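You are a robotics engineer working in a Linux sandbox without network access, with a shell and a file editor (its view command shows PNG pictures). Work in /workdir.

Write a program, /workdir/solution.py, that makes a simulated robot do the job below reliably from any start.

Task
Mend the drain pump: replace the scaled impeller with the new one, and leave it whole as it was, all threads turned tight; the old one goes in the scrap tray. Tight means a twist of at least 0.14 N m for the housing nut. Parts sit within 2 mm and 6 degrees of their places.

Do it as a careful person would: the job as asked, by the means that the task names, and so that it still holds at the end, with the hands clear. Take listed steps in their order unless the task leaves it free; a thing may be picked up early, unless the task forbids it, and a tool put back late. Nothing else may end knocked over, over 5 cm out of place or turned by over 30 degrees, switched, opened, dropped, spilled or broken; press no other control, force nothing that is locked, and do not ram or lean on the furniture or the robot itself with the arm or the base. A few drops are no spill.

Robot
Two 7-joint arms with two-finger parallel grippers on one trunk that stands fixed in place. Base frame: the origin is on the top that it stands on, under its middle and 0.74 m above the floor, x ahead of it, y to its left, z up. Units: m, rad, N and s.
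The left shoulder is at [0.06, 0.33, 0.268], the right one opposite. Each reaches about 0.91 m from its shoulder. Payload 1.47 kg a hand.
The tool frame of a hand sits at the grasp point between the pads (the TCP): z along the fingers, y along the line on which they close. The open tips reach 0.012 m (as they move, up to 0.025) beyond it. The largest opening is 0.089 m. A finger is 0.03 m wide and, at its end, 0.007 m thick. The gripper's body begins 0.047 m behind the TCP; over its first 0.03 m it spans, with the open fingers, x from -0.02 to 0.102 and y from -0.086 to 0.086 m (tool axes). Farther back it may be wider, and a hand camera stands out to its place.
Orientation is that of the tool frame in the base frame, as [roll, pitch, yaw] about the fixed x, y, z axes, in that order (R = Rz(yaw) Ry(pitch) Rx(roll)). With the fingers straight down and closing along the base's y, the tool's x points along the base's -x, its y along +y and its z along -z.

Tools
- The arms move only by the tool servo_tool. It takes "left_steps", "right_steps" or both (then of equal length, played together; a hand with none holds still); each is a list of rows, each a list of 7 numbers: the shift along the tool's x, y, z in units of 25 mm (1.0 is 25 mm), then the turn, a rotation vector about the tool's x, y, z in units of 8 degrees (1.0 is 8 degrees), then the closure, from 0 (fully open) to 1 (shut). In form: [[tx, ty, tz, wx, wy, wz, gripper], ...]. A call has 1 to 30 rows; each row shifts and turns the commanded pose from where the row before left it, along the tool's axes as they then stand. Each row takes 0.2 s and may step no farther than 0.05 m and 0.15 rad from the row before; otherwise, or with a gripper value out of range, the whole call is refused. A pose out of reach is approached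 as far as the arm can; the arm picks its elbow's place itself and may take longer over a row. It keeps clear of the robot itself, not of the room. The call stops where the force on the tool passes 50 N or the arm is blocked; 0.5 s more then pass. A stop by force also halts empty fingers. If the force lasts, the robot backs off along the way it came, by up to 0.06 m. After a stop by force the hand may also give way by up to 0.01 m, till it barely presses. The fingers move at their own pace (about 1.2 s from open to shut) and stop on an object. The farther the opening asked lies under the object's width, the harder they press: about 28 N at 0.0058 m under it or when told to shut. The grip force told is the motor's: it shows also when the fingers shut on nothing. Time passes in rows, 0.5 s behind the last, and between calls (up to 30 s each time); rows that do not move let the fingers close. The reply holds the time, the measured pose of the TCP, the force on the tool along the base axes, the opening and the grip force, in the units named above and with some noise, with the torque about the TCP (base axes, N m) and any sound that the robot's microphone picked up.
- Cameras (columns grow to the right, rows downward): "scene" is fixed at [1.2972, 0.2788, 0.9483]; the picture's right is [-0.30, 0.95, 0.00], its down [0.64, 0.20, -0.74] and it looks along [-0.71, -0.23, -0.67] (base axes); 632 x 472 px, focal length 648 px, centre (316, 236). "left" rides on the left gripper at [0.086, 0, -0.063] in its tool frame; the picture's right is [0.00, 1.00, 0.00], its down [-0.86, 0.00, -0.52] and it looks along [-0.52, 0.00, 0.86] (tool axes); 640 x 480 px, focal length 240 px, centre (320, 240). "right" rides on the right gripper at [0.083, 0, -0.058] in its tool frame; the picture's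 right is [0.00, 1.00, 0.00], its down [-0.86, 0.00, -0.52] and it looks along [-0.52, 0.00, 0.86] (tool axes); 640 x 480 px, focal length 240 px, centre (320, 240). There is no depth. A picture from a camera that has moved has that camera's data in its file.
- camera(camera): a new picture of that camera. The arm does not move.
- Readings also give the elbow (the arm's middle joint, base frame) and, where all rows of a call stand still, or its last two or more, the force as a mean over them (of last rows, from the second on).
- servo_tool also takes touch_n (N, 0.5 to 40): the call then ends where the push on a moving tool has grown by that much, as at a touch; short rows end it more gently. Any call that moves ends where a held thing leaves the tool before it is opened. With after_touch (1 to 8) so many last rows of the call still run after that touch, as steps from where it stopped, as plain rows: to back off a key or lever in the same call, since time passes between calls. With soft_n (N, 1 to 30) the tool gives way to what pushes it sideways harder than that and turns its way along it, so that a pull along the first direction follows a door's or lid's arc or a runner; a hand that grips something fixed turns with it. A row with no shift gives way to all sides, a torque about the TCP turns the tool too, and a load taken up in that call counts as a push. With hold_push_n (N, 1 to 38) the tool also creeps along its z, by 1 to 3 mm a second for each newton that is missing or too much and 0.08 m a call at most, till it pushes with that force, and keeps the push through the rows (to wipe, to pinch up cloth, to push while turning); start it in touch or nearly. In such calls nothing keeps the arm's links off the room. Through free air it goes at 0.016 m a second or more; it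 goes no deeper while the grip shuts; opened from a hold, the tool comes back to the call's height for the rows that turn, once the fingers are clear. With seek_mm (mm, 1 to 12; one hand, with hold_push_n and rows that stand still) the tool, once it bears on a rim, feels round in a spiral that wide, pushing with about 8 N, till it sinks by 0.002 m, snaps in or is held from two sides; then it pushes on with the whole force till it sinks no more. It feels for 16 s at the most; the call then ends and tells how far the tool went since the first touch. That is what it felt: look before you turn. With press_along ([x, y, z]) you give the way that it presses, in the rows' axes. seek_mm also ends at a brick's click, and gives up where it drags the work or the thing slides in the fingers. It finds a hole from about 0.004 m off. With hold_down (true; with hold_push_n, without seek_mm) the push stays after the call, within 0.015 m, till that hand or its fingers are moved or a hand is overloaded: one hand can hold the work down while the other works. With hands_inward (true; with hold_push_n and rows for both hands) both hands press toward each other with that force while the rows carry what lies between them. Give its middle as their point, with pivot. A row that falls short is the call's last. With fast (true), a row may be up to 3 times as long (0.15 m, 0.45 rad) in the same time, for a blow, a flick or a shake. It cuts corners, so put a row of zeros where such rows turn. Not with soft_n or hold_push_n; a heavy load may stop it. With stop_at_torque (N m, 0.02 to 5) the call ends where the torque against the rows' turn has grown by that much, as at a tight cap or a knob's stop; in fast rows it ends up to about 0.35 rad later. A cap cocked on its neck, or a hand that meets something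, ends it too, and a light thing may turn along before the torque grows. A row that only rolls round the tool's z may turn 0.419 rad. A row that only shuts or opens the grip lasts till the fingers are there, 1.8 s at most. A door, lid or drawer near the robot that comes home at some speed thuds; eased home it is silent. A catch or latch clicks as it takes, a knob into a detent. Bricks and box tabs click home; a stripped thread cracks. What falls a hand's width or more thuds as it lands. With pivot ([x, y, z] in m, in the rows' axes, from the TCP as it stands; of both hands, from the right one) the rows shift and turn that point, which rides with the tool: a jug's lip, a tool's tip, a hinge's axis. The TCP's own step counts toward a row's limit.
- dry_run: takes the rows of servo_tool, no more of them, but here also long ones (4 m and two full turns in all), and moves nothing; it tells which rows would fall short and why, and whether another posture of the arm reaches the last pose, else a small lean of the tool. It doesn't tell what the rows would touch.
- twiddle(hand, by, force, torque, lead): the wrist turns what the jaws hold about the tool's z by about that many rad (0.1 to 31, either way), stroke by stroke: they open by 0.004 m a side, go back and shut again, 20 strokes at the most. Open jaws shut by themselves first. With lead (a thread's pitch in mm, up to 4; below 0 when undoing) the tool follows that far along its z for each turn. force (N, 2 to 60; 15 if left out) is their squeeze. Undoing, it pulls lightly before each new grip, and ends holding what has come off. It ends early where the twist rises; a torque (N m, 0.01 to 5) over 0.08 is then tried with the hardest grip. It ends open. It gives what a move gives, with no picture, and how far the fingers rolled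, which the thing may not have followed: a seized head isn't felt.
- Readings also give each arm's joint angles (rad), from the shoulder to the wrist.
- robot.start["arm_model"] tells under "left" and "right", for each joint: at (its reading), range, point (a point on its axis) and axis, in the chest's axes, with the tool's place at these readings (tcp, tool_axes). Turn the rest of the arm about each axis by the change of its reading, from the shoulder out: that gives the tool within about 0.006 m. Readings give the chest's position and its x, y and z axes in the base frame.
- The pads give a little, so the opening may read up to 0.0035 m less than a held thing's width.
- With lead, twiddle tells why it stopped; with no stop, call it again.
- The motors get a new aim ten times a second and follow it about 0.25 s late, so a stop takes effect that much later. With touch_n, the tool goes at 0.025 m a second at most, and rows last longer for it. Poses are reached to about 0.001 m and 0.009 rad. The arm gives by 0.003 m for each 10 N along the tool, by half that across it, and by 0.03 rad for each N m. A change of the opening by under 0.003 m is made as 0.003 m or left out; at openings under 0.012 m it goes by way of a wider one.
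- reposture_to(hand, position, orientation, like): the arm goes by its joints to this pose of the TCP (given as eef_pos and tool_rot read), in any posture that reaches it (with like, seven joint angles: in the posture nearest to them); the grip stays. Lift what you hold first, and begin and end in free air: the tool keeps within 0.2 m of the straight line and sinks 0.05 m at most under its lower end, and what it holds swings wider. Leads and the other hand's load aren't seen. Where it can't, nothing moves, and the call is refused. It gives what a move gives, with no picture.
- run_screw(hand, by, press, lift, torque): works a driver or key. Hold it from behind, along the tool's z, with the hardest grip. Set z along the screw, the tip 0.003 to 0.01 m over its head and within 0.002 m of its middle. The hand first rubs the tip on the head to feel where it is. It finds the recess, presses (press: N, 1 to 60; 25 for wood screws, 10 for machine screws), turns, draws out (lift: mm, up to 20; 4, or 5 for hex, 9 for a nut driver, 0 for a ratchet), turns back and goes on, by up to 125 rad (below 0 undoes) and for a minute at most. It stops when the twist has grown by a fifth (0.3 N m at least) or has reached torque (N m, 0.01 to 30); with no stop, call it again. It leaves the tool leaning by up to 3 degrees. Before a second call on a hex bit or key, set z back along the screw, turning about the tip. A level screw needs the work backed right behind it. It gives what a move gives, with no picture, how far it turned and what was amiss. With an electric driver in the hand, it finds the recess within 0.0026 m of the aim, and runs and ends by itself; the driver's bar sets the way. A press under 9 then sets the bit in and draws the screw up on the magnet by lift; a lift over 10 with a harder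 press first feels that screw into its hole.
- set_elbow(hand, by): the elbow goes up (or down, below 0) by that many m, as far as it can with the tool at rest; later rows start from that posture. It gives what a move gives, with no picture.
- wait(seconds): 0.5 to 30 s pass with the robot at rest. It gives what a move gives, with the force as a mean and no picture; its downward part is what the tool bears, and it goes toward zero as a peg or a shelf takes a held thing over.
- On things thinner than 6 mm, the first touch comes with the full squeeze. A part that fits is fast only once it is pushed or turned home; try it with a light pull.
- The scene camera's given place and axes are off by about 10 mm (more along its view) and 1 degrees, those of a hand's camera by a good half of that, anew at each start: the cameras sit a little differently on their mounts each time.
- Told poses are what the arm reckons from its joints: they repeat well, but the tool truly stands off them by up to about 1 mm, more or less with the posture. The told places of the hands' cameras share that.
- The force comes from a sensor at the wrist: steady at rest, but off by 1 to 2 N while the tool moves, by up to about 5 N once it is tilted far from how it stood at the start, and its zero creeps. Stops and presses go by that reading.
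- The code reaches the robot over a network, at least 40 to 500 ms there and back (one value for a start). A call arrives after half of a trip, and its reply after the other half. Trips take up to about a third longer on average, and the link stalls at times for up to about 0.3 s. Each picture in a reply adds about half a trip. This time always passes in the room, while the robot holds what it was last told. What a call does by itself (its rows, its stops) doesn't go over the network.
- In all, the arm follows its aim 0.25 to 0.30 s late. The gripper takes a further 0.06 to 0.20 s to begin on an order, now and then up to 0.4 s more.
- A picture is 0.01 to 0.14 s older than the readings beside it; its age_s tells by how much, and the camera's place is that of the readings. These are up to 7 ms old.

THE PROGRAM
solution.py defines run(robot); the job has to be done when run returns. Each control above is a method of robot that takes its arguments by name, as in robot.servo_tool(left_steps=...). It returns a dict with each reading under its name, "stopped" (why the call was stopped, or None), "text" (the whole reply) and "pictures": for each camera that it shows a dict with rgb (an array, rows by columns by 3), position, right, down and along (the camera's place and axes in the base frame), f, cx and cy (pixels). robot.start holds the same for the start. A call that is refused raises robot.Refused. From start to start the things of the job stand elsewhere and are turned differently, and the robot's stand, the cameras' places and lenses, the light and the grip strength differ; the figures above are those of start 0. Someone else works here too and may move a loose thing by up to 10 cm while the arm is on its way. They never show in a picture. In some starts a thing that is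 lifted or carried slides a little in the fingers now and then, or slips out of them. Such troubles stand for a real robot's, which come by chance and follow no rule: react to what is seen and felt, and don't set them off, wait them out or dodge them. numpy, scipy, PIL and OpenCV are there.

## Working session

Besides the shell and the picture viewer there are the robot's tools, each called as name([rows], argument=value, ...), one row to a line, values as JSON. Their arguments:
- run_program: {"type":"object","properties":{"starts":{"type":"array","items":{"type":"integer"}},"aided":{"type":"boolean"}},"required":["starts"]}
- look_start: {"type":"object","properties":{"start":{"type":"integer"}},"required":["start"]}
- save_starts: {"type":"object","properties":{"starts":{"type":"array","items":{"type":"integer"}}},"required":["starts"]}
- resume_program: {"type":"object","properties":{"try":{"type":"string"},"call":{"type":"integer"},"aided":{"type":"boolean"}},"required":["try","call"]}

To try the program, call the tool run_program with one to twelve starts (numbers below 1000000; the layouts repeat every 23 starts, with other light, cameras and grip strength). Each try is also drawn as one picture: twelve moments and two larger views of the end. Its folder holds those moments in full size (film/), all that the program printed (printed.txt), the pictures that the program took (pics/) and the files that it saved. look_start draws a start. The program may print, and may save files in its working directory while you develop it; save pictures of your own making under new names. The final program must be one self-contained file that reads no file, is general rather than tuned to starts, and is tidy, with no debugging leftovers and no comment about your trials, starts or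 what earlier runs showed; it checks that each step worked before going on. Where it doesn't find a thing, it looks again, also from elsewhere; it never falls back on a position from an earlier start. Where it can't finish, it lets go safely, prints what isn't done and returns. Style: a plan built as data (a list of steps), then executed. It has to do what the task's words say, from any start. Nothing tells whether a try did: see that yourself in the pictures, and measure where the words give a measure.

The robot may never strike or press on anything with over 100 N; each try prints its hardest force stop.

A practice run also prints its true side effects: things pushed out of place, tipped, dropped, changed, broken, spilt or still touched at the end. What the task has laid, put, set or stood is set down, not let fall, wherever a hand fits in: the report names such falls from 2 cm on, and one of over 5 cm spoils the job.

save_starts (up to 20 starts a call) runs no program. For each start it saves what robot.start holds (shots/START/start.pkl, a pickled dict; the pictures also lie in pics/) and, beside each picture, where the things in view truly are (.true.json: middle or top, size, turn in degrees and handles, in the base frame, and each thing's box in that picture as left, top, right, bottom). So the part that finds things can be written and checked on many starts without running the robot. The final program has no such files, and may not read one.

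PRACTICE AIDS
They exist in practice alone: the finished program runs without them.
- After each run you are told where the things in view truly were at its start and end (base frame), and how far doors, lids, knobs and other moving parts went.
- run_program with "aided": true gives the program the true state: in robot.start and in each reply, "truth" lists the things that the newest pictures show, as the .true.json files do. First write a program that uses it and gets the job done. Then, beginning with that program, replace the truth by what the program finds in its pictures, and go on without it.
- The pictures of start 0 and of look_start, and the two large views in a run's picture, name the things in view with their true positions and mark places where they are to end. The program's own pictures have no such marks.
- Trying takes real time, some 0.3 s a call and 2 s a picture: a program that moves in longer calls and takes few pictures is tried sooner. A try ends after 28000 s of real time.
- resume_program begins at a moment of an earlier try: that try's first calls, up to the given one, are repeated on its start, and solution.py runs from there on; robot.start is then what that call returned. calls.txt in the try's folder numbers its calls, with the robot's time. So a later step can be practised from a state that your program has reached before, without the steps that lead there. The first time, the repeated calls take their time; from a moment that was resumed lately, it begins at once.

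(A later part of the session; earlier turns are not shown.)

```bash
cd /workdir && cat src/a_parts.py && cat src/b_vision.py
```

```text
"""Mend the drain pump: swap its scaled impeller for the new one and scrap the old one.

Both hand cameras survey the table. The arm that stands better to the pump does the work;
the other one passes an impeller across where the first cannot reach. A part that slips or is
moved is searched for, stood up again and taken anew. Lengths are in metres and angles in
radians, in the robot's base frame. The steps are listed in PLAN, at the end.
"""
from contextlib import suppress
from dataclasses import dataclass, field, replace
from itertools import islice, product

import cv2
import numpy as np
from scipy import ndimage
from scipy.optimize import least_squares
from scipy.spatial.transform import Rotation

UP = np.array([0.0, 0.0, 1.0])
YAWS = tuple(np.radians(np.arange(0, 360, 15)))


class Trouble(Exception):
    """A step did not work out; it may be tried again."""


class Refusal(Trouble):
    """The robot would not take a call."""


class NoWay(Trouble):
    """An arm has no clear way to where it should go."""


class DeadEnd(Exception):
    """The job cannot be finished."""


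# ---------------------------------------------------------------------------- geometry

def wrap(angle, period=2 * np.pi):
    return (angle + period / 2) % period - period / 2


def ramp(value, zero, one):
    return np.clip((value - zero) / (one - zero), 0, 1)


def unit(vector):
    return vector / np.linalg.norm(vector, axis=-1, keepdims=True)


def heading(yaw):
    return np.stack([np.cos(yaw), np.sin(yaw), np.zeros_like(yaw)], -1)


def leaning(yaw, lean):
    """The direction that leans from the vertical towards yaw."""
    return np.sin(lean) * heading(yaw) + np.cos(lean) * UP


def azimuth(vector):
    return np.arctan2(vector[..., 1], vector[..., 0])


def at_height(point, z):
    return np.array([point[0], point[1], z])


def apart(a, b):
    return float(np.hypot(a[0] - b[0], a[1] - b[1]))


def pointing_down(yaw, tilt=0.0):
    """Tool axes with the fingers down and the camera towards yaw; tilt raises the camera."""
    return Rotation.from_euler("ZYX", [yaw, -tilt, np.pi]).as_matrix()


def yaw_of(axes):
    return azimuth(axes[..., 0])


def tilt_of(axes):
    return float(np.arcsin(axes[2, 0]))


def corner_gap(out, over):
    """Distance from a corner, given the distances from its two faces; below zero inside."""
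    return np.hypot(np.maximum(out, 0), np.maximum(over, 0)) + np.minimum(np.maximum(out, over), 0)


def lowest(foot, axis, drums):
    """The height of the lowest point of a stack of drums."""
    return min(foot[2] + end * axis[2] - radius * np.hypot(*axis[:2]) for radius, *ends in drums for end in ends)


# ---------------------------------------------------------------------------- the pump and its parts

@dataclass(frozen=True)
class Kind:
    """The shape of a part that stands on its foot and is gripped by its neck, the topmost drum."""
    drums: tuple      # radius, bottom and top of the cylinders that it is made of
    bores: tuple      # radius and height of the holes in its ends
    rests: tuple      # leans, in degrees, at which it comes to lie
    steady: float     # lean, in degrees, from which it surely drops back on its foot
    radius: float     # of the room that it takes up when it stands
    pinch: float      # height of the fingertips above the foot
    opening: float    # opening of the jaws on their way down
    seat: float       # height of the foot in the assembled pump
    guide: float      # height of the tips of the studs or the shaft that lead it there

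    @property
    def neck(self):
        return 2 * self.drums[-1][0]

    @property
    def height(self):
        return self.drums[-1][2]


NUT = Kind(drums=((0.007, 0.0, 0.019), (0.011, 0.019, 0.029)),
           bores=((0.0027, 0.0), (0.0027, 0.029)), rests=(0, 84, 180), steady=8,
           radius=0.011, pinch=0.0205, opening=0.033, seat=0.065, guide=0.080)
HOUSING = Kind(drums=((0.063, 0.0, 0.005), (0.034, 0.005, 0.023), (0.016, 0.023, 0.050)),
               bores=((0.0115, 0.050),), rests=(0, 25, 55), steady=45,
               radius=0.076, pinch=0.031, opening=0.052, seat=0.060, guide=0.080)
IMPELLER = Kind(drums=((0.024, 0.0, 0.004), (0.017, 0.004, 0.013), (0.0075, 0.013, 0.026)),
                bores=((0.003, 0.0),), rests=(0, 136), steady=55,
                radius=0.024, pinch=0.015, opening=0.030, seat=0.060, guide=0.076)

STUD_CIRCLE = 0.051
STUD_ANGLES = np.radians([180.0, 62.0, -62.0])    # from the outlet
PITCH = 0.001
THREAD_LENGTH = 0.006                             # from where a nut takes to its seat
THREAD_TURN = 2 * np.pi * THREAD_LENGTH / PITCH
TIGHT = 0.14
VANE_HEIGHT = 0.013
PUMP_RADIUS = 0.078
TRAY_SIZE = (0.12, 0.10, 0.025)
TRAY_FLOOR = 0.004


@dataclass(eq=False)
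class Thing:
    """Something on the table, as a stack of drums on an axis through its foot."""
    name: str
    foot: np.ndarray
    drums: tuple = ()
    yaw: float = 0.0
    axis: np.ndarray = field(default_factory=UP.copy)
    colour: callable = None      # rates a view's pixels for showing it

    @property
    def radius(self):
        return max(drum[0] for drum in self.drums)

    @property
    def lean(self):
        return float(np.arccos(np.clip(self.axis[2], -1, 1)))

    def gap(self, points):
        along = (points - self.foot) @ self.axis
        out = np.linalg.norm(points - self.foot - along[..., None] * self.axis, axis=-1)
        return np.min([corner_gap(out - radius, np.maximum(along - top, bottom - along))
                       for radius, bottom, top in self.drums], 0)


@dataclass(eq=False)
class Box(Thing):
    """A box that stands on the table; a hollow one is only its four walls."""
    size: tuple = ()
    hollow: bool = False

    @property
    def radius(self):
        return float(np.hypot(*self.size[:2])) / 2

    def gap(self, points):
        out = corner_gap(*(np.abs((points - self.foot) @ heading(self.yaw + turn)) - side / 2
                           for turn, side in zip((0.0, np.pi / 2), self.size)))
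        return corner_gap(np.abs(out + 0.002) - 0.002 if self.hollow else out, points[..., 2] - self.size[2])


@dataclass(eq=False)
class Part(Thing):
    """A thing that the job moves."""
    kind: Kind = None
    locator: callable = None
    home: np.ndarray = None      # its foot in the assembled pump
    home_yaw: float = 0.0
    grip_yaws: tuple = YAWS      # yaws of the tool, from its own, at which it may be gripped
    place: str = "pump"          # "pump", "table", "hand", "tray", "lost", or "fallen" once it is found
    turned: float = 0.0          # how far a nut stands up its thread, from the seat

    @property
    def radius(self):
        return self.kind.radius

    @property
    def middle(self):
        return self.foot + self.kind.height / 2 * self.axis

    def gap(self, points):
        if self.kind is not HOUSING or self.place == "fallen":
            return super().gap(points)
        outlet = Thing("outlet", self.foot + 0.058 * heading(self.yaw), ((0.02, 0.0, 0.021),))
        return np.minimum(super().gap(points), outlet.gap(points))


def nut_seats(middle, yaw):
    return at_height(middle, NUT.seat) + STUD_CIRCLE * heading(yaw + STUD_ANGLES)


def pump_body(middle, yaw):
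    """What stays of the pump when its parts are off; yaw is the outlet's."""
    studs = [Thing("stud", at_height(seat, 0.0), ((0.003, HOUSING.seat, NUT.guide),))
             for seat in nut_seats(middle, yaw)]
    return [Box("base plate", middle - 0.004 * heading(yaw), yaw=yaw, size=(0.13, 0.14, 0.012)),
            Box("motor", middle + 0.012 * heading(yaw), yaw=yaw, size=(0.072, 0.056, 0.052)),
            Thing("backing plate and shaft", middle, ((0.063, 0.052, IMPELLER.seat), (0.004, 0.0, IMPELLER.guide))),
            *studs]


@dataclass
class Posture:
    """A pose of the tool with the joint angles that give it."""
    point: np.ndarray
    axes: np.ndarray
    joints: np.ndarray

    def backed(self, distance):
        return self.point - distance * self.axes[:, 2]


@dataclass
class Hold:
    """How a part sits in the jaws."""
    part: Part
    foot: np.ndarray             # in the tool frame
    axis: np.ndarray             # in the tool frame
    yaw: float                   # its yaw less the tool's
    width: float
    exact: bool                  # false for a part that was taken up as it had fallen


def righting(axis):
    """The tilt of the tool that brings an axis, given in the tool frame, nearest to upright; and the lean left."""
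    tilts = np.radians(np.arange(-33, 68.1, 0.5))
    rise = axis[0] * np.sin(tilts) - axis[2] * np.cos(tilts)
    return float(tilts[np.argmax(rise)]), float(np.arccos(min(rise.max(), 1.0)))


# ---------------------------------------------------------------------------- pictures

CELL = 0.004
GRID = np.stack(np.meshgrid(np.arange(-0.5, 1.0, CELL), np.arange(-1.0, 1.0, CELL), [0.0],
                            indexing="ij"), -1)[:, :, 0]
UNDER_ROBOT = np.mgrid[0:0.2:0.01, -0.45:0.45:0.01, 0:1].reshape(3, -1).T
LEAFLET_WIDTH, LEAFLET_DEPTH, LEAFLET_HEIGHT = 0.42, 0.193, 0.265
LEAFLET_LEAN = np.radians(30)
FINGER_ROW = 270              # the fingers show below this row of a hand's picture


def blur(image, sigma):
    return cv2.GaussianBlur(np.asarray(image, np.float32), (0, 0), sigma)


def disc(outer, inner=-1.0):
    size = int(np.ceil(outer))
    distance = np.hypot(*np.mgrid[-size:size + 1, -size:size + 1])
    return ((distance <= outer) & (distance > inner)).astype(np.float32)


def beside_jaws(shape):
    """The pixels of a hand's picture that show neither the wide open fingers nor the gripper's body."""
    rows, columns = np.indices(shape)
    below, out = rows - FINGER_ROW, np.abs(columns - shape[1] / 2)
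    return (below < 0) | ((below < 155) & ((out < 65) | (out > 150 + 1.2 * below)))


def ring_mean(image, outer, inner=-1.0, cell=CELL):
    """The mean of a top-down image over a disc or ring round each of its cells."""
    kernel = disc(outer / cell, inner / cell)
    return cv2.filter2D(np.asarray(image, np.float32), -1, kernel / kernel.sum(),
                        borderType=cv2.BORDER_CONSTANT)


def opened(mask, radius):
    kernel = disc(radius).astype(np.uint8)
    return cv2.morphologyEx(mask.astype(np.uint8), cv2.MORPH_OPEN, kernel) > 0


def distance_map(point, points=GRID):
    return np.hypot(points[..., 0] - point[0], points[..., 1] - point[1])


def peak(score, points=GRID):
    index = np.unravel_index(np.argmax(score), score.shape)
    return points[index].copy(), float(score[index])


def patch(centre, half, cell):
    """A level square of points round a centre."""
    steps = np.arange(-round(half / cell), round(half / cell) + 1) * cell
    return centre + np.stack(np.meshgrid(steps, steps, [0.0], indexing="ij"), -1)[:, :, 0]


class View:
    """A hand camera's picture, sorted by colour and tied to the base frame."""

    def __init__(self, picture, mount, tint=None, ground=UNDER_ROBOT):
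        left, _, right = np.linalg.svd([picture[axis] for axis in ("right", "down", "along")])
        self.told_axes = (left @ right).T
        self.told_eye = np.asarray(picture["position"], float)
        self.focal = picture["f"]
        self.middle = np.array([picture["cx"], picture["cy"]]) - 0.5
        self.mount, self.tint = mount, tint
        self.rgb = np.asarray(picture["rgb"], np.float32)
        self.sort_colours(ground)

    def sort_colours(self, ground):
        """Rate each pixel against the brown of the table, sampled at the ground points."""
        log = np.log(blur(self.rgb, 0.8) + 3)
        sharp = log[..., 0] - log[..., 1], log[..., 1] - log[..., 2], log[..., 1]
        red, yellow, light = (blur(channel, 1.5) for channel in sharp)
        dim = ramp(light, 3.5, 3.0)       # colours come out deeper in the dark
        warm = (red > 0.1) & (red < 0.55 + 0.15 * dim) & (yellow > 0.06) & (yellow < 0.65 + 0.2 * dim)
        scene = beside_jaws(warm.shape)
        warm &= (red > 0.5 * yellow) & (red < 2 * yellow) & scene
        bare = self.sample(opened(warm, 3), ground) > 0.99
        if bare.sum() > 30:
            usual = [np.median(self.sample(c, ground)[bare]) for c in (yellow - red, light)]
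        else:
            usual = [np.median(c[warm]) if warm.any() else 0.0 for c in (yellow - red, light)]
        yellower, lighter = yellow - red - usual[0], light - usual[1]
        self.brown = warm & (yellower > -0.2) & (yellower / 0.2 + np.maximum(lighter, -0.1) / 0.9 < 0.9 + 0.4 * dim)
        self.floor = (yellow > 0.2) & (red > 0) & ~self.brown & scene
        labels, _ = ndimage.label(opened(self.brown, 2))
        self.table = np.isin(labels, labels[opened(self.brown, 7)]) & (labels > 0)
        red, yellow, self.light = sharp[0], sharp[1], sharp[2] - usual[1]
        self.warmth = blur(red + yellow, 1.0)
        self.grey = ramp(red, 0.1, 0.03) * ramp(red, -0.3, -0.2) * ramp(yellow, 0.25, 0.15)
        self.pale = self.grey * ramp(self.light, 0.1, 0.5)
        self.red = ramp(red - yellow, 0.2, 0.4)
        self.brass = ramp(yellow - red, 0.1, 0.3) * ramp(self.light, 0.0, 0.4)
        self.yellow = ramp(yellow - red - usual[0], 0.1, 0.3) * ramp(yellow, 0.05, 0.2)

    def golden(self):
        glare = ramp(self.rgb[..., :2].min(-1), 225, 245) * ramp(self.rgb[..., 1] - self.rgb[..., 2], 4, 12)
        return np.maximum(self.yellow * ramp(self.light, -1.6, -1.0), blur(glare, 0.8))

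    def plain(self):
        warmer = self.warmth + 0.06 * self.light - self.tint
        return self.grey * ramp(self.light, -0.6, -0.1) * ramp(warmer, -0.12, -0.06)

    def mottled(self):
        corners = cv2.cornerMinEigenVal(np.exp(self.light).astype(np.float32), 3, 3)
        specks = blur(ramp(np.sqrt(np.abs(corners)), 0.04, 0.08), 2.5)
        return cv2.morphologyEx(ramp(specks, 0.55, 0.85), cv2.MORPH_CLOSE, disc(6).astype(np.uint8))

    @property
    def eye(self):
        return self.told_eye + self.told_axes @ self.mount[:3]

    @property
    def yaw(self):
        return azimuth(self.told_axes[:, 0]) + np.pi / 2

    def project(self, points, mount=None):
        """Pixels of points; mount is the camera's shift and turn from where it is told to be."""
        mount = self.mount if mount is None else mount
        axes = self.told_axes @ Rotation.from_rotvec(mount[3:]).as_matrix()
        rays = (points - self.told_eye - self.told_axes @ mount[:3]) @ axes
        return rays[..., :2] / np.maximum(rays[..., 2:], 1e-3) * self.focal + self.middle

    def sample(self, image, points):
        """The image's values where it shows the points; zero outside it."""
        pixels = np.clip(self.project(points), -9, 2000).astype(np.float32)
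        values = cv2.remap(np.asarray(image, np.float32), np.atleast_2d(pixels[..., 0]),
                           np.atleast_2d(pixels[..., 1]), cv2.INTER_LINEAR)
        return values.reshape(points.shape[:-1] + image.shape[2:])


# ---------------------------------------------------------------------------- finding things from afar
< truncated lines 384-417 >
...ng, score
    return best


def tray_score(views):
    return sum(ramp(ring_mean(view.sample(view.red, GRID + 0.018 * UP), 0.06), 0.3, 1.0) for view in views)


def impeller_score(views):
    """The new impeller shows as a pale disc with table all round it."""
    level = GRID + 0.008 * UP
    return sum(ring_mean(view.sample(view.pale, level), 0.019)
               * ramp(ring_mean(view.sample(view.brown, level), 0.046, 0.034), 0.6, 0.9) for view in views)


def spot_leaflet(table, pump, others):
    """The middle and yaw of the leaflet's front edge, from a gap in the table that no other thing accounts for."""
    taken = [distance_map(thing.foot) < thing.radius + 0.005 for thing in (pump, *others)]
    bare = blur(np.any([table > 0, ~on_table(table), *taken], 0), 1.5)
    along = np.linspace(-1, 1, 20) * (LEAFLET_WIDTH / 2 - 0.015)
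    ends = np.array([-1, 1]) * (LEAFLET_WIDTH / 2 + 0.015)
    probes = [(u, v, -1 / 25) for u in along for v in (0.012, 0.06, 0.12)]
    probes += [(u, -0.012, 1 / 30) for u in along] + [(u, v, 1 / 18) for u in ends for v in (0.01, 0.03, 0.05)]
    u, v, weights = np.array(probes).T

    def score(poses):
        x, y, yaw = poses.T[..., None]
        cos, sin = np.cos(yaw), np.sin(yaw)
        cells = [(x + cos * u - sin * v - GRID[0, 0, 0]) / CELL, (y + sin * u + cos * v - GRID[0, 0, 1]) / CELL]
        faces_pump = (pump.foot[1] - y) * cos - (pump.foot[0] - x) * sin < -0.05
        return ndimage.map_coordinates(bare, cells, order=1) @ weights * faces_pump[:, 0]

    borders = GRID[::3, ::3][np.abs(bare[::3, ::3] - 0.5) < 0.45]
    poses = np.array([(x, y, yaw) for x, y, _ in borders for yaw in np.radians(np.arange(0, 360, 6))])
    poses = poses[np.argsort(-np.concatenate([score(some) for some in np.array_split(poses, 20)]))[:60]]
    for step in (0.008, 0.004, 0.002):
        poses = (poses[:, None] + np.mgrid[-2:3, -2:3, -2:3].reshape(3, -1).T * [step, step, 4 * step]).reshape(-1, 3)
        poses = poses[np.argsort(-score(poses))[:4]]
    return poses[0] if score(poses[:1])[0] > 0.5 else None


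# ---------------------------------------------------------------------------- measuring from close by
# Each locator gives the foot and the yaw of an upright thing within an area, or None.

FINE = 0.0004


@dataclass
class Area:
    """Where to look for a foot: within reach of a point and level with it, but not at taken places."""
    middle: np.ndarray
    reach: float
    taken: list = field(default_factory=list)
    yaw: float = None            # the thing's yaw, where that is roughly known

    def points(self, height, margin, cell=FINE):
        return patch(self.middle + height * UP, self.reach + margin, cell)

    def peak(self, score, points):
        allowed = distance_map(self.middle, points) < self.reach
        for place in self.taken:
            allowed &= distance_map(place, points) > 0.015
        return peak(score * allowed, points)


def fine_mean(image, outer, inner=-1.0):
    return ring_mean(image, outer, inner, FINE)


def rim_step(image, radius):
    """How much brighter a fine top-down image is just inside a circle than just outside it."""
    return fine_mean(image, radius, radius - 0.0016) - fine_mean(image, radius + 0.0016, radius)


def bore_middle(view, near, radius):
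    """The middle of a dark bore in a bright level face."""
    for _ in range(3):
        points = patch(near, radius + 0.0025, FINE / 2)
        out = distance_map(near, points) - radius
        value = view.sample(view.rgb[..., :2].mean(-1), points)
        face, bore = np.median(value[(out > 0.0012) & (out < 0.0022)]), value[out < -radius / 2].mean()
        weight = ramp((face - value) / max(face - bore, 1.0), 0.3, 0.7) * (out < 0.002)
        if weight.any():
            near = np.tensordot(weight, points, 2) / weight.sum()
    return near


def locate_nut(view, area):
    points = area.points(NUT.height, 0.012)
    light = view.sample(view.light, points)
    bore = fine_mean(light, 0.0085, 0.0045) - fine_mean(light, 0.0022)
    bright = ramp(fine_mean(ramp(light, 0.0, 0.3), 0.0085, 0.0045), 0.7, 0.95)
    brass = ramp(fine_mean(view.sample(view.brass, points), 0.011, 0.004), 0.0, 0.15)
    top, score = area.peak(bore * bright * (0.3 + 0.7 * brass), points)
    return (bore_middle(view, top, 0.0027) - NUT.height * UP, 0.0) if score > 0.12 else None


def locate_housing(view, area):
    points = area.points(0.005, 0.07)
    flange = fine_mean(view.sample(view.pale, points), 0.06, 0.04)
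    middle, score = area.peak(rim_step(view.sample(view.light, points), 0.063) * ramp(flange, 0.2, 0.5), points)
    if score < 0.1:
        return None
    yaws = np.radians(np.arange(0, 360, 0.5)) if area.yaw is None else area.yaw + np.radians(np.arange(-20, 20, 0.5))
    holes = middle + STUD_CIRCLE * heading(yaws[:, None] + STUD_ANGLES)
    around = holes[..., None, :] + 0.0065 * heading(np.arange(8) * np.pi / 4)
    face = np.sort(view.sample(view.light, around.reshape(len(yaws), -1, 3)).reshape(-1, 3, 8))[..., 1]
    darkness = np.clip(face - view.sample(view.light, holes), 0, 0.8)
    outlet = middle + 0.012 * UP + np.linspace(0.05, 0.074, 7)[:, None] * heading(yaws)[:, None]
    best = np.argmax(darkness.sum(1) + 0.3 * view.sample(view.pale, outlet).mean(1))
    seen = darkness[best] > 0.25
    if seen.sum() < 2:
        return None
    found = np.array([bore_middle(view, hole, 0.0035) for hole in holes[best, seen]])

    def misfit(guess):
        return (guess[:2] + STUD_CIRCLE * heading(guess[2] + STUD_ANGLES[seen])[:, :2] - found[:, :2]).ravel()

    fit = least_squares(misfit, np.r_[middle[:2], yaws[best]], x_scale=1e-3).x
    return at_height(fit, area.middle[2]), fit[2]


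def locate_impeller(view, area):
    points = area.points(0.0015, 0.027)
    pale = view.sample(view.pale, points)
    rim = rim_step(view.sample(view.light, points), IMPELLER.radius) + rim_step(pale, IMPELLER.radius)
    middle, score = area.peak(rim * ramp(fine_mean(pale, 0.023), 0.1, 0.4), points)
    if score < 0.2:
        return None
    pose = np.array([middle[0], middle[1], 0.0])
    for steps in (np.mgrid[0:1, 0:1, 0:60], np.mgrid[-8:9, -8:9, -4:5]):
        poses = pose + steps.reshape(3, -1).T * [0.0002, 0.0002, np.radians(1)]
        pose = poses[np.argmax(vane_score(view, poses, area.middle[2]))]
    return at_height(pose, area.middle[2]), pose[2]


def vane_score(view, poses, level):
    """How well the tops of the six vanes show as bright lines, for rows of x, y and yaw."""
    yaws = poses[:, 2:] + np.repeat(np.arange(6) * np.pi / 3, 8)
    middles = np.c_[poses[:, :2], np.full(len(poses), level + VANE_HEIGHT)]
    tops = middles[:, None] + np.tile(np.linspace(0.011, 0.023, 8), 6)[:, None] * heading(yaws)
    across = 0.002 * heading(yaws + np.pi / 2)
    left, top, right = (view.sample(view.light, tops + side * across) for side in (-1, 0, 1))
    return np.clip(top - np.maximum(left, right), -0.1, 0.2).mean(1)


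def locate_scaled(view, area):
    """The scaled impeller shows as a mottled disc on an even ground."""
    points = area.points(0.008, 0.036)
    mottled = view.sample(ramp(np.abs(view.light - blur(view.light, 3)), 0.04, 0.15), points)
    middle, score = area.peak(fine_mean(mottled, 0.024) - fine_mean(mottled, 0.035, 0.028), points)
    return (at_height(middle, area.middle[2]), 0.0) if score > 0.25 else None


def locate_tray(view, area):
    cell = 0.001
    points = area.points(0.02, 0.09, cell)
    labels, _ = ndimage.label(opened(view.sample(view.red, points) > 0.5, 2))
    sizes = np.bincount(labels.ravel())[1:] * cell ** 2
    if not (sizes > 0.005).any():
        return None
    middle, sides, angle = cv2.minAreaRect((points[labels == 1 + np.argmax(sizes)][:, :2] / cell).astype(np.float32))
    whole = np.abs(np.sort(sides)[::-1] * cell - TRAY_SIZE[:2]).max() < 0.018
    return (at_height(middle, 0.0) * cell, np.radians(angle + 90 * (sides[1] > sides[0]))) if whole else None


def housing_tint(views, middle):
    """How warm the grey of the housing's flange looks to a camera; the pump's plates look colder."""
    flange = at_height(middle, HOUSING.seat + 0.005) + 0.058 * heading(np.array(YAWS))
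    return float(np.median([view.sample(view.warmth, flange) for view in views]))


def calibrate(views, middle, yaw, doubt):
    """Fit the camera's mount, and the pump's middle and outlet yaw, to the nuts in the views.

    doubt is how far the given middle may be off. Gives the three, or None where they don't fit.
    """
    sightings = []
    for view in views:
        nuts = [locate_nut(view, Area(seat, 0.04)) for seat in nut_seats(middle, yaw)]
        sightings += [(view, index, view.project(nut[0] + NUT.height * UP)) for index, nut in enumerate(nuts) if nut]
    if len(sightings) < 8:
        return None

    def misfit(guess, turn):
        tops = np.roll(nut_seats(guess[6:8], guess[8]), turn, 0) + NUT.height * UP
        seen = [view.project(tops[index], guess[:6]) - pixel for view, index, pixel in sightings]
        return np.concatenate(seen + [guess[:3] * 20, guess[3:6] * 15, (guess[6:8] - middle[:2]) * 0.2 / doubt])

    fits = []
    for turn in range(3):
        start = np.r_[np.zeros(6), middle[:2], yaw + turn * 2 * np.pi / 3]
        fits.append(least_squares(misfit, start, args=(turn,), loss="soft_l1", f_scale=0.5, x_scale=1e-3))
    best = min(fits, key=lambda fit: fit.cost)
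    if np.percentile(np.abs(best.fun[:2 * len(sightings)]), 75) > 1.0:
        return None
    return best.x[:6], at_height(best.x[6:8], 0.0), best.x[8]


# ---------------------------------------------------------------------------- parts that have gone astray

def ray_gap(eyes, rays, foot, axis, drums):
    """By about how much rays pass a stack of drums; below zero where they hit it."""
    relative = eyes - foot
    start, rate = relative @ axis, rays @ axis + 1e-9
    ahead, square = (relative * rays).sum(-1), (relative ** 2).sum(-1)

    def off_axis(level):
        run = (level - start) / rate
        return np.sqrt(np.maximum(square + 2 * run * ahead + run ** 2 - level ** 2, 0))

    nearest, gaps = start + rate * (start * rate - ahead) / (1.0001 - rate ** 2), []
    for radius, bottom, top in drums:
        beyond = np.maximum(nearest - top, bottom - nearest)
        side = np.maximum(off_axis(nearest) - radius, beyond)
        gaps.append(np.where(beyond < 0, side, np.minimum(side, off_axis(np.clip(nearest, bottom, top)) - radius)))
    return np.min(gaps, 0)


def unhidden(view, points, part, others):
    """Which points a view shows clear of the fingers, of things in front and of things like the part."""
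    pixels, rays = view.project(points), unit(points - view.eye)
    clear = ((pixels > 0) & (pixels < (2 * view.middle[0], FINGER_ROW))).all(-1)
    for thing in others:
        level = -np.inf if thing.colour is part.colour else points[..., 2].mean() - thing.foot[2]
        drums = [(radius, bottom, min(top, view.eye[2])) for radius, bottom, top in thing.drums if top > level]
        if drums:
            clear &= ray_gap(view.eye, rays, thing.foot, thing.axis, drums) > 0.003
    return clear


def spot_part(views, part, others, area, bearing):
    """The likeliest place for a part's middle, and a score; bearing tells where a part can lie at all."""
    size, colours, best = max(0.7 * part.radius, 0.009), [part.colour(view) for view in views], (None, 0.0)
    for level in np.arange(0.012, 0.1, 0.016):
        points, score = area.points(level, 3 * size, size / 4), 0.0
        for view, colour in zip(views, colours):
            shown = view.sample(colour, points) * unhidden(view, points, part, others)
            score += ring_mean(shown, size, cell=size / 4) - ring_mean(shown, 2.8 * size, 2 * size, size / 4)
        best = max(best, area.peak(score * bearing(points) / len(views), points), key=lambda found: found[1])
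    return best


class Sighting:
    """Where some views show a part's colour round a point, as a bundle of rays."""

    def __init__(self, views, part, near, others):
        self.kind, self.near = part.kind, near
        self.cell = (np.hypot(part.drums[0][0], part.kind.height / 2) + 0.017) / 24
        across, down = np.mgrid[-24:25, -24:25][..., None] * self.cell
        bundles = []
        for view in views:
            sideways = unit(np.cross(near - view.eye, view.told_axes[:, 1]))
            points = near + across * sideways + down * unit(np.cross(near - view.eye, sideways))
            pixels_a_cell = self.cell * view.focal / np.linalg.norm(near - view.eye)
            shown = view.sample(blur(part.colour(view), max(0.3, pixels_a_cell / 2)), points)
            clear = unhidden(view, points, part, others)
            bundles.append((np.tile(view.eye, (clear.sum(), 1)), unit(points - view.eye)[clear], shown[clear]))
        self.eyes, self.rays, self.shown = (np.concatenate(column) for column in zip(*bundles))

    def outline(self, foot, axis, soft, every=1):
        """How much of the part's colour the rays would show with the part in a pose."""
        eyes, rays = self.eyes[::every], self.rays[::every]
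        outline, rate = ramp(ray_gap(eyes, rays, foot, axis, self.kind.drums), soft, -soft), rays @ axis + 1e-9
        for radius, level in self.kind.bores:
            mouth = foot + level * axis - eyes
            off = np.linalg.norm(rays * (mouth @ axis / rate)[:, None] - mouth, axis=1)
            outline *= 1 - ramp(off - radius, soft, -soft) * ramp(-rate if level else rate, 0.1, 0.4)
        return outline

    def match(self, foot, axis):
        """How well a pose of the part fits what is shown, from 0 to 1."""
        outline = self.outline(foot, axis, self.cell)
        shown = self.shown * (ray_gap(self.eyes, self.rays, foot, axis, self.kind.drums) < 0.008)
        return float(np.minimum(outline, shown).sum() / (np.maximum(outline, shown).sum() + 5))

    def pose(self, levels):
        """The foot and the axis that fit best, with the part's lowest point between two levels."""
        kind = self.kind

        def misfit(guess, soft, every):
            foot, axis = guess[:3] - kind.height / 2 * unit(guess[3:]), unit(guess[3:])
            bottom = lowest(foot, axis, kind.drums)
            return np.r_[self.outline(foot, axis, soft, every) - self.shown[::every],
                         3000 * (bottom - np.clip(bottom, *levels)), np.linalg.norm(guess[3:]) - 1]

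        guesses = [np.r_[self.near, leaning(yaw, np.radians(rest))]
                   for rest in kind.rests for yaw in (YAWS[::4] if rest % 180 else YAWS[:1])]
        for soft, every in ((2.5 * self.cell, 2), (self.cell, 1)):
            fits = [least_squares(misfit, guess, args=(soft, every), x_scale=[0.01] * 3 + [0.5] * 3, max_nfev=15)
                    for guess in guesses]
            guesses = [fit.x for fit in sorted(fits, key=lambda fit: fit.cost)[:3]]
        axis = unit(guesses[0][3:])
        return guesses[0][:3] - kind.height / 2 * axis, axis
```

```bash
cd /workdir && cat src/c_motion.py
```

```text
# ---------------------------------------------------------------------------- keeping clear

POLE = np.array([(-0.012 - 0.26 * (z - 0.1), 0.0, z, 0.028) for z in np.arange(0.12, 0.9, 0.025)]
                + [(x, 0.0, 0.112, 0.03) for x in np.arange(-0.07, 0.04, 0.021)])
POLE_FOOT = Thing("pole", np.zeros(3), ((0.052, 0.0, 0.09),))
ARM_BASE = ((0.068, 0.0, 0.3),)
ARM_MARGIN = 0.035            # the robot keeps its arms this far apart
FINGERTIP = 0.025             # beyond the TCP, with the jaws nearly shut
FINGER_WIDTH = 0.03
WIDEST = 0.0888
UNKNOWN_HEIGHT = 0.29         # what may stand on the table before it has been surveyed


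def ball_gap(centres, balls):
    return (np.linalg.norm(centres[..., None, :] - balls[:, :3], axis=-1) - balls[:, 3]).min(-1)


def leaflet_gap(centres, leaflet):
    """Distance from the wedge that the leaflet and its stand fill, less a margin."""
    x, y, yaw = leaflet
    relative = centres - (x, y, 0.0)
    along, behind, z = relative @ heading(yaw), relative @ heading(yaw + np.pi / 2), relative[..., 2]
    slope = LEAFLET_DEPTH / LEAFLET_HEIGHT - np.tan(LEAFLET_LEAN)
    profile = np.max([z * np.sin(LEAFLET_LEAN) - behind * np.cos(LEAFLET_LEAN),
                      (behind - LEAFLET_DEPTH + slope * z) / np.hypot(1, slope), z - LEAFLET_HEIGHT], 0)
    beside = np.abs(along) - LEAFLET_WIDTH / 2
    return np.where((profile > 0) & (beside > 0), np.hypot(profile, beside), np.maximum(profile, beside)) - 0.015


def hand_balls(opening, hold):
    """Balls (x, y, z, radius; tool frame) that cover the wrist, the hand and the foot of what it holds."""
    jaw = max(opening, hold.width if hold else 0.0) / 2
    balls = [(0, 0, -0.21, 0.055), (0, 0, -0.16, 0.052), (0, 0, -0.1, 0.05), (0.072, 0, -0.078, 0.036)]
    for side in (-1, 1):
        balls += [(0, side * (0.03 + 0.46 * jaw), -0.085, 0.036), (0, side * (jaw + 0.016), -0.035, 0.022),
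                  (0, side * (jaw + 0.006), -0.006, 0.017),
                  (0.008, side * (jaw + 0.003), 0.017, 0.008), (-0.008, side * (jaw + 0.003), 0.017, 0.008)]
    if hold:
        size, plane = NUT.radius, np.linalg.svd([hold.axis])[2][1:]
        radius = max(hold.part.drums[0][0], size)
        rim = (radius - size) * heading(np.arange(16) * np.pi / 8)[:, :2] @ plane
        outlet = (hold.part.radius - size) * heading(-hold.yaw)
        balls += [(*centre, size) for centre in hold.foot + (size - 0.002) * hold.axis + np.vstack([rim, outlet])]
    return np.array(balls, float)


class Room:
    """What is known to stand round the arms."""

    def __init__(self):
        self.arms = []
        self.table = None
        self.leaflet = None
        self.pump = None         # one drum round the whole of it
        self.pump_body = []
        self.tray = None
        self.parts = []
        self.strays = []         # things that were only felt

    def other(self, arm):
        return self.arms[1 - self.arms.index(arm)]

    def things(self, but=(), closely=False):
        """What stands on the table, with the pump as a whole or, closely, piece by piece."""
        places = ("table", "fallen", "tray", "pump") if closely else ("table", "fallen")
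        things = (closely and self.pump_body or [self.pump]) + [self.tray] + self.strays
        things += [part for part in self.parts if part.place in places]
        return [thing for thing in things if thing is not None and thing not in but]

    def fit_pump(self):
        """Make the drum round the pump as tall as what is on it."""
        tops = [part.foot[2] + part.kind.height for part in self.parts if part.place == "pump"]
        self.pump.drums = ((PUMP_RADIUS, 0.0, max([0.086] + tops) + 0.002),)

    def clearance(self, points, things):
        """How far points are from the pole, the leaflet and the given things."""
        gaps = [ball_gap(points, POLE)] + [thing.gap(points) for thing in [POLE_FOOT, *things]]
        if self.leaflet is not None:
            gaps.append(leaflet_gap(points, self.leaflet))
        return np.min(gaps, 0)

    def gaps(self, arm, joints, opening, things, other_parked=True):
        """For each set of joint angles, the least gap between the arm and the things or the robot."""
        centres, radii = arm.balls(joints, opening)
        other = self.other(arm)
        other_centres, other_radii = other.balls((other.parking if other_parked else other.joints)[None], WIDEST)
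        gaps = self.clearance(centres, [other.base] + things)
        gaps = np.minimum(gaps, ball_gap(centres, np.c_[other_centres[0], other_radii + ARM_MARGIN]))
        hand, bulky = slice(arm.LINK_BALLS, None), radii > 0.02
        gaps[:, hand] = np.minimum(gaps[:, hand], arm.base.gap(centres[:, hand]))
        gaps[:, bulky] = np.minimum(gaps[:, bulky], centres[:, bulky, 2])
        if self.table is None:
            gaps[:, hand] = np.minimum(gaps[:, hand], centres[:, hand, 2] - UNKNOWN_HEIGHT)
        return (gaps - radii).min(1)

    def in_sight(self, point, eyes, things):
        """Which of the eyes have nothing between them and a point."""
        return self.clearance(point + np.linspace(0.05, 1, 40)[:, None, None] * (eyes - point), things).min(0) > 0

    def inland(self):
        """How far each cell of the grid lies from the table's edge."""
        return ndimage.distance_transform_edt(on_table(self.table > 1.5)) * CELL

    def levels_under(self, part, point):
        """The lowest and the highest level on which a part can rest with its middle near a point."""
        heights = np.arange(0.0, point[2] + 0.01, 0.001)
        ground = patch(at_height(point, 0.0), part.radius + 0.008, 0.005).reshape(-1, 3)
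        gaps = np.min([thing.gap(ground[:, None] + heights[:, None] * UP) for thing in self.things([part], True)], 0)
        close = distance_map(point, ground) < 0.02
        return ((gaps <= 0) * heights).max(1).min(), ((gaps[close] < 0.004) * heights).max() + 0.003 + part.radius / 5

    def floor_under(self, point):
        return TRAY_FLOOR if replace(self.tray, hollow=False).gap(at_height(point, 0.0)) < 0 else 0.0


# ---------------------------------------------------------------------------- the arms

SWIVELS = (0.0, -0.5, 0.5, -1.0)      # settings of the third joint, which swings the elbow aside
TRAVEL_HEIGHTS = np.arange(0.10, 0.43, 0.02)
DETOURS = np.vstack([size * heading(np.arange(8) * np.pi / 4) for size in (0.06, 0.14)])
PARKINGS = ((1.95, -0.95), (-2.2, -0.95))    # first joint and bearing of the hand
ROLL_ROW = 0.41
WIDEST_ROLL = 2.4
LEAN = 0.25                           # of the upper arm, outwards, while the hand is raised


class Link:
    """The robot, with its latest readings."""

    def __init__(self, robot):
        self.robot = robot
        self.readings = robot.start

    def call(self, tool, **arguments):
        try:
            reply = getattr(self.robot, tool)(**arguments)
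        except self.robot.Refused as refusal:
            raise Refusal(f"{tool} was refused: {refusal}") from None
        if "left_eef_pos" in reply:
            self.readings = reply
        return reply


class Arm:
    """One arm: its readings, its kinematics and its moves."""
    LINK_BALLS = 10

    def __init__(self, name, link, room):
        self.name, self.link, self.room = name, link, room
        start = link.robot.start
        model, chest = start["arm_model"][name], np.array(start["chest position"])
        self.zero = np.array(model["at"])
        self.limits = np.array(model["range"]).T
        self.pivots = np.array(model["point"]) + chest
        self.hinges = np.array(model["axis"]) / np.linalg.norm(model["axis"], axis=1, keepdims=True)
        self.zero_pose = np.array(model["tcp"]) + chest, np.array(model["tool_axes"]).T
        self.side = np.sign(self.hinges[0, 2])
        self.base = Thing(name + " base", at_height(self.pivots[0], 0.0), ARM_BASE)
        self.mount = np.zeros(6)
        self.tint = None         # known once the camera is calibrated
        self.opening = WIDEST
        self.hold = None
        self.aim = self.point, self.axes
        self.parking = self.raised(*PARKINGS[0]).joints
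        self.parked = False
        self.tried = []          # joint angles that the present step has gone for
        self.arrival = None      # the point in free air where its latest way across ended

    def reading(self, key):
        return np.array(self.link.readings[f"{self.name}_{key}"], float)

    @property
    def point(self):
        return self.reading("eef_pos")

    @property
    def axes(self):
        return Rotation.from_euler("xyz", self.reading("tool_rot")).as_matrix()

    @property
    def joints(self):
        return self.reading("joint angles")

    @property
    def width(self):
        return float(self.reading("gripper_width"))

    @property
    def twist(self):
        return float(self.reading("torque")[2])

    def bearing(self, point):
        """A point's direction from the arm's base; it counts inwards from straight ahead."""
        return self.side * float(azimuth(point - self.base.foot))

    # kinematics

    def forward(self, joints):
        """The joints' pivots and hinges and the tool's point and axes, for rows of joint angles."""
        turn, shift = np.tile(np.eye(3), (len(joints), 1, 1)), np.zeros((len(joints), 3))
        pivots, hinges = [], []
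        for pivot, hinge, angle in zip(self.pivots, self.hinges, (joints - self.zero).T):
            pivots.append(turn @ pivot + shift)
            hinges.append(turn @ hinge)
            turn = turn @ Rotation.from_rotvec(angle[:, None] * hinge).as_matrix()
            shift = pivots[-1] - turn @ pivot
        return np.stack(pivots, 1), np.stack(hinges, 1), turn @ self.zero_pose[0] + shift, turn @ self.zero_pose[1]

    def inverse(self, points, axes, seeds, keep_swivel=False):
        """Joint angles near the seeds for tool poses, and which of the poses they reach."""
        joints, free = np.array(seeds, float), [joint for joint in range(7) if joint != 2 or not keep_swivel]
        for _ in range(25):
            pivots, hinges, tool, tool_axes = self.forward(joints)
            error = np.c_[points - tool, 0.3 * Rotation.from_matrix(axes @ tool_axes.swapaxes(1, 2)).as_rotvec()]
            if np.abs(error).max() < 1e-4:
                break
            rates = np.concatenate([np.cross(hinges, tool[:, None] - pivots), 0.3 * hinges], 2)[:, free]
            damped = rates @ rates.swapaxes(1, 2) + 1e-4 * np.eye(len(free))
            step = np.linalg.solve(damped, rates @ error[..., None])[..., 0]
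            joints[:, free] += step / np.maximum(1, np.abs(step).max(1, keepdims=True) / 0.4)
        joints[:, 6] = wrap(joints[:, 6])
        inside = ((joints > self.limits[0] + 0.02) & (joints < self.limits[1] - 0.02)).all(1)
        return joints, inside & (np.abs(error).max(1) < 1e-3) & (joints[:, 3] > 0.6)

    def follow(self, points, axes):
        """The joint angles that the arm passes on its way through tool poses; None if the wrist runs out of room."""
        joints = [self.joints[None]]
        for point, pose in zip(points, axes):
            reached, good = self.inverse(point[None], pose[None], joints[-1])
            if not good[0] or reached[0, 5] < 0.25 or abs(reached[0, 6]) > 2.9:
                return None
            joints.append(reached)
        return np.vstack(joints[1:])

    def seeds(self, points, axes, swivel):
        bearing = azimuth(points - self.base.foot)
        seeds = np.tile([0.0, 0.0, swivel, 2.0, 0.0, 1.2, 0.0], (len(points), 1))
        seeds[:, 0] = self.side * bearing - 0.8 * swivel
        seeds[:, 6] = self.side * wrap(bearing - yaw_of(axes))
        return seeds

    def balls(self, joints, opening):
        """Centres and radii of balls that cover the links, and then the hand."""
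        pivots, hinges, tool, axes = self.forward(joints)
        shoulder, elbow, wrist = pivots[:, 1], pivots[:, 3], pivots[:, 5]
        links = [shoulder + 0.085 * self.side * hinges[:, 1], elbow - 0.06 * self.side * hinges[:, 3]]
        links += [shoulder + share * (elbow - shoulder) for share in (0.35, 0.7, 1.0)]
        links += [wrist - back * hinges[:, 4] * self.side for back in (0.34, 0.27, 0.2, 0.13, 0.065)]
        hand = hand_balls(opening, self.hold)
        centres = [np.stack(links + [wrist], 1), tool[:, None] + hand[:, :3] @ axes.swapaxes(1, 2)]
        return np.concatenate(centres, 1), np.r_[[0.052] * (self.LINK_BALLS + 1), hand[:, 3]]

    def postures(self, poses, opening, things, backs=(0.03, 0.06, 0.1), least=0.004):
        """The postures, best first, that take one of the poses (point, axes, cost) and can back out of it."""
        if not poses:
            return []
        points, axes, cost = (np.array(column * len(SWIVELS)) for column in zip(*poses))
        seeds = np.vstack([self.seeds(points[:len(poses)], axes[:len(poses)], swivel) for swivel in SWIVELS])
        joints, good = self.inverse(points, axes, seeds, keep_swivel=True)
        good &= (np.abs(joints[:, 6]) < 2.8) & (joints[:, 3] > 1.05) & (joints[:, 3] < 3.05) & (joints[:, 5] > 0.3)
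        gaps = np.where(good, self.room.gaps(self, joints, opening, things), -1.0)
        for back in backs:
            left = gaps > least
            if left.any():
                behind, good = self.inverse(points[left] - back * axes[left, :, 2], axes[left], joints[left])
                gaps[left] = np.minimum(gaps[left], np.where(good, self.room.gaps(self, behind, opening, things), -1.0))
        change = np.abs(joints - self.joints)
        cost = cost + 3 * ramp(gaps, 0.03, 0.0) + 3 * ramp(gaps, 0.004, -0.004) + 0.6 * np.abs(joints[:, 2])
        cost += 0.1 * joints[:, 6] ** 2 + (0.5 * (change[:, 2] + change[:, 6]) if self.hold else 0.1 * change[:, 6])
        for tried in self.tried:
            cost += np.abs(joints - tried).max(1) < 0.3
        return [Posture(points[i], axes[i], joints[i]) for i in np.argsort(cost) if gaps[i] > least]

    def turning_room(self, point):
        """The upright posture at a nut that leaves most room to roll, and how far it may each way."""
        rolls = np.arange(-2.7, 2.71, 0.1)
        best, best_worth, things = (None, 0.0), 0.0, self.room.things(but=[self.room.pump])
        for swivel in SWIVELS:
            points = point + np.array([0.0, 0.035, 0.07])[:, None] * UP
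            axes = np.tile(pointing_down(self.side * self.bearing(point)), (3, 1, 1))
            joints, good = self.inverse(points, axes, self.seeds(points, axes, swivel), keep_swivel=True)
            rolled = np.repeat(joints[:, None], len(rolls), 1)
            rolled[..., 6] = rolls
            gaps = self.room.gaps(self, rolled.reshape(-1, 7), NUT.opening, things).reshape(3, -1).min(0)
            spare = ndimage.distance_transform_edt(np.r_[0, gaps > 0.002, 0])[1:-1] * 0.1 - 0.1
            worth = (np.minimum(spare, WIDEST_ROLL) - 0.02 * np.abs(rolls) - 0.2 * abs(swivel)) * good.all()
            middle = np.argmax(worth)
            if worth[middle] > best_worth:
                yaw = yaw_of(self.forward(rolled[0, [middle]])[3][0])
                best = Posture(point, pointing_down(yaw), rolled[0, middle]), float(min(spare[middle], WIDEST_ROLL))
                best_worth = worth[middle]
        return best

    # moves

    def row(self, shift=(0, 0, 0), turn=(0, 0, 0)):
        closure = 1 - self.opening / WIDEST
        return [float(value) for value in (*np.divide(shift, 0.025), *np.degrees(turn) / 8, closure)]

    def rows_through(self, points, axes):
        """Rows that take the aim through a series of tool poses."""
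        froms = np.vstack([[self.aim[0]], points[:-1]]), np.vstack([[self.aim[1]], axes[:-1]])
        return [self.row((point - last) @ stand, Rotation.from_matrix(stand.T @ pose).as_rotvec())
                for point, pose, last, stand in zip(points, axes, *froms)]

    def line(self, point, axes=None, pace=0.03):
        """Rows that take the tool straight to a point, by at most pace each, while it turns to the axes."""
        here, now = self.aim
        turn = np.zeros(3) if axes is None else Rotation.from_matrix(now.T @ axes).as_rotvec()
        count = int(max(np.linalg.norm(point - here) / pace, np.linalg.norm(turn) / 0.14)) + 1
        shares = np.arange(1, count + 1)[:, None] / count
        return self.rows_through(here + shares * (point - here), now @ Rotation.from_rotvec(shares * turn).as_matrix())

    def roll(self, angle, pace=ROLL_ROW):
        """Rows that turn the downward tool about itself; angles above zero undo a nut."""
        count = int(abs(angle) / pace) + 1
        return [self.row(turn=(0, 0, -angle / count))] * count

    def jaws(self, opening):
        self.opening = opening
        return [self.row()]

    def still(self):
        """Rows in which the arm catches up with its aim."""
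        return [self.row()] * 2

    def play(self, rows, **guards):
        """Run rows. True where a guard ended them; any other stop is trouble."""
        for first in range(0, len(rows), 30):
            point, axes = self.aim
            for row in np.array(rows[first:first + 30]):
                point = point + axes @ row[:3] * 0.025
                axes = axes @ Rotation.from_rotvec(np.radians(row[3:6]) * 8).as_matrix()
            stop = self.send("servo_tool", (point, axes), **{self.name + "_steps": rows[first:first + 30]}, **guards)
            if stop and (not guards or "blocked" in stop):
                raise Trouble(f"the {self.name} arm was {stop}")
            if stop:
                return True
        return False

    def send(self, tool, aim, **arguments):
        """Call a tool that moves the arm to a new aim; gives why it was stopped, if it was."""
        stop = self.link.call(tool, **arguments)["stopped"]
        lost = stop or "hold_push_n" in arguments or np.linalg.norm(aim[0] - self.point) > 0.004
        self.aim, self.parked = (self.point, self.axes) if lost else aim, False
        if self.hold and (self.width < self.hold.width / 2 or "left the tool" in (stop or "")):
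            part = self.hold.part
            part.foot, part.yaw, part.place = at_height(self.point, 0.0), yaw_of(self.axes) + self.hold.yaw, "lost"
            self.hold = None
            raise Trouble(f"the {part.name} slipped out of the fingers")
        return stop

    def release(self):
        self.hold = None
        self.play(self.jaws(min(WIDEST, max(self.opening, self.width + 0.012))))

    def move(self, point, axes=None, pace=0.03, **guards):
        """Go straight to a pose. True where a guard ended the move."""
        for _ in range(2):
            if self.play(self.line(point, axes, pace) + [self.row()], **guards):
                return True
            if np.linalg.norm(point - self.point) < 0.003:
                return False
            self.aim = self.point, self.axes
        raise NoWay(f"the {self.name} arm falls short")

    def shift(self, shift, pace=0.03, **guards):
        return self.move(self.aim[0] + shift, pace=pace, **guards)

    def back(self, distance, **guards):
        return self.shift(-distance * self.aim[1][:, 2], **guards)

    def way_is_clear(self, stops):
        """True if a way keeps its distance; it may begin closer than that, if it gets no closer."""
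        path = np.vstack([np.linspace(a, b, 16) for a, b in zip(stops, stops[1:])])
        gaps = self.room.gaps(self, path, self.opening, self.room.things(), other_parked=False)
        clear = gaps > max(0.001, min(0.012, gaps[0] - 0.002, gaps[-1] - 0.002))
        leaving = np.cumprod(~clear & (gaps > gaps[0] - 0.002)) > 0
        heights = self.forward(path)[2][:, 2]
        return (clear | leaving).all() and heights.min() > min(heights[0], heights[-1], 0.15) - 0.03

    def swing(self, goal):
        """Go to joint angles, in arcs that are short enough to stay near their chords."""
        if np.abs(goal - self.joints).max() < 0.01:
            return
        count = int(np.abs(goal - self.joints)[:4].max() / 1.3) + 1
        for joints in np.linspace(self.joints, goal, count + 1)[1:]:
            steps = int(np.abs(joints - self.joints).sum() / 0.07) + 1
            _, _, points, axes = self.forward(np.linspace(self.joints, joints, steps + 1)[1:])
            angles = Rotation.from_matrix(axes[-1]).as_euler("xyz")
            try:
                stop = self.send("reposture_to", (points[-1], axes[-1]), hand=self.name, position=points[-1].tolist(),
                                 orientation=angles.tolist(), like=joints.tolist())
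            except Refusal:
                stop = self.play(self.rows_through(points, axes) + [self.row()])
            if stop:
                raise Trouble(f"the {self.name} arm was {stop}")

    def column(self, point, axes, seed):
        """The heights that the tool reaches from a point straight up, each with its joint angles."""
        heights = np.r_[point[2], TRAVEL_HEIGHTS[TRAVEL_HEIGHTS > point[2] + 0.003]]
        joints, good = self.inverse(np.array([at_height(point, height) for height in heights]),
                                    np.tile(axes, (len(heights), 1, 1)), np.tile(seed, (len(heights), 1)))
        gaps = self.room.gaps(self, joints, self.opening, self.room.things(closely=True))
        count = max(1, int(np.cumprod(good & (gaps > min(gaps[0], 0.0) - 0.003)).sum()))
        return list(zip(heights[:count], joints[:count]))

    def routes(self, point, goal):
        """Ways to a point over a posture, the plainest first: a height to rise to and joint angles to pass."""
        here, legs = self.point, []
        columns = self.column(here, self.axes, self.joints), self.column(point, goal.axes, goal.joints)
        for level in sorted({max(height, TRAVEL_HEIGHTS[0]) for column in columns for height, _ in column}):
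            (height, first), (_, last) = ([column[0], *(stop for stop in column if stop[0] <= level)][-1]
                                          for column in columns)
            legs.append((height, first, last))
            yield height, [first, last]
        for height, first, last in legs:
            yield height, [first, self.raised(first[0], self.bearing(here), first[6]).joints,
                           self.raised(last[0], self.bearing(point), last[6]).joints, last]
        for height, first, last in legs[1::2]:
            _, _, middle, axes = self.forward((first + last)[None] / 2)
            vias, good = self.inverse(middle + DETOURS, np.repeat(axes, len(DETOURS), 0),
                                      np.tile((first + last) / 2, (len(DETOURS), 1)))
            for via in vias[good]:
                for roll in (via[6], first[6], last[6]):
                    yield height, [first, np.r_[via[:6], roll], last]

    def travel(self, goals, back=0.0):
        """Rise, swing over and come down to some way before the first posture that has a clear way; gives it."""
        for goal in goals[:5]:
            point = goal.backed(back)
            self.tried.append(goal.joints)
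            for height, stops in self.routes(point, goal):
                if self.way_is_clear(stops):
                    self.arrival = None
                    if height > self.point[2] + 0.002:
                        self.move(at_height(self.aim[0], height))
                    for stop in stops[1:]:
                        self.swing(stop)
                    if np.linalg.norm(point - self.aim[0]) + np.abs(goal.axes - self.aim[1]).max() > 0.001:
                        self.move(point, goal.axes)
                    self.arrival = point
                    return goal
        raise NoWay(f"the {self.name} arm has no clear way")

    def skim(self, goal, back, bend):
        """Carry a part to some way before a posture, low over what lies between, if that is open.

        The way is straight where bend is 0, and curves round the arm's base the more, the greater it is.
        """
        here, point, things = self.aim[0], goal.backed(back), self.room.things(closely=True)
        count = int(max((1 + bend / 2) * apart(here, point) / 0.01, np.abs(goal.joints - self.joints).sum() / 0.12)) + 2
        _, _, arc, axes = self.forward(np.linspace(self.joints, goal.joints, count))
        points = np.linspace(here, point, count) + bend * (arc - np.linspace(arc[0], arc[-1], count))
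        balls, heights = hand_balls(self.opening, self.hold), np.arange(0.03, 0.22, 0.003)
        centres = (points * (1, 1, 0))[:, None] + balls[:, :3] @ axes.swapaxes(1, 2) + heights[:, None, None, None] * UP
        gaps = np.minimum(self.room.clearance(centres, things), centres[..., 2] - 0.018) - balls[:, 3]
        needed = ((gaps.min(2) < 0.009) * heights[:, None]).max(0) + 0.003
        spacing = np.linalg.norm(points[:, None, :2] - points[:, :2], axis=-1)
        points[:, 2] = (needed - 1.5 * np.maximum(spacing - 0.012, 0.0)).max(1)
        joints = self.follow(points, axes)
        if joints is None:
            return False
        steps = int(abs(goal.joints[2] - joints[-1, 2]) / 0.3 + 0.5) + 1
        swivels, good = self.inverse(points[[-1] * steps], axes[[-1] * steps],
                                     np.linspace(joints[-1], goal.joints, steps), keep_swivel=True)
        if not good.all() or self.room.gaps(self, np.vstack([joints, swivels]), self.opening, things).min() < 0.004:
            return False
        self.tried.append(goal.joints)
        self.arrival = None
        self.play(self.line(points[0], axes[0]) + self.rows_through(points, axes)[1:] + [self.row()])
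        for stop in swivels[1:]:
            self.swing(stop)
        self.move(point, goal.axes)
        self.arrival = point
        return True

    def back_out(self):
        """Where the hand has gone down among the things, bring it up again; open, unless it carries a part."""
        if self.arrival is not None and self.point[2] < self.arrival[2] - 0.003:
            if not self.hold:
                self.release()
            self.move(self.arrival, touch_n=15)

    def raised(self, shoulder, bearing, roll=0.0):
        """The posture with the forearm level and the hand high over the table, pointing down."""
        lean, swivel = -np.copysign(LEAN, shoulder), bearing - shoulder
        joints = np.array([[shoulder, lean, swivel, 1.57 - lean * np.cos(swivel), 0.0, 1.57, roll]])
        for _ in range(5):
            _, hinges, point, axes = self.forward(joints)
            fingers = axes[0, :, 2]
            joints[0, 4:6] += np.linalg.lstsq(np.cross(hinges[0, 4:6], fingers).T, -UP - fingers, rcond=None)[0]
        return Posture(point[0], axes[0], joints[0])

    def park(self):
        """Stand aside, with the shoulder's bulge turned away from the middle of the table."""
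        if self.parked:
            return
        for shoulder, bearing in PARKINGS:
            try:
                self.travel([self.raised(shoulder, bearing)])
            except NoWay:
                continue
            self.parking, self.parked = self.joints, True
            return
        raise NoWay(f"the {self.name} arm cannot stand aside")

    def look(self):
        picture = self.link.call("camera", camera=self.name)["pictures"][self.name]
        if self.room.table is None:
            return View(picture, self.mount)
        return View(picture, self.mount, self.tint, GRID[::4, ::4][self.room.table[::4, ::4] > 1.5])
```

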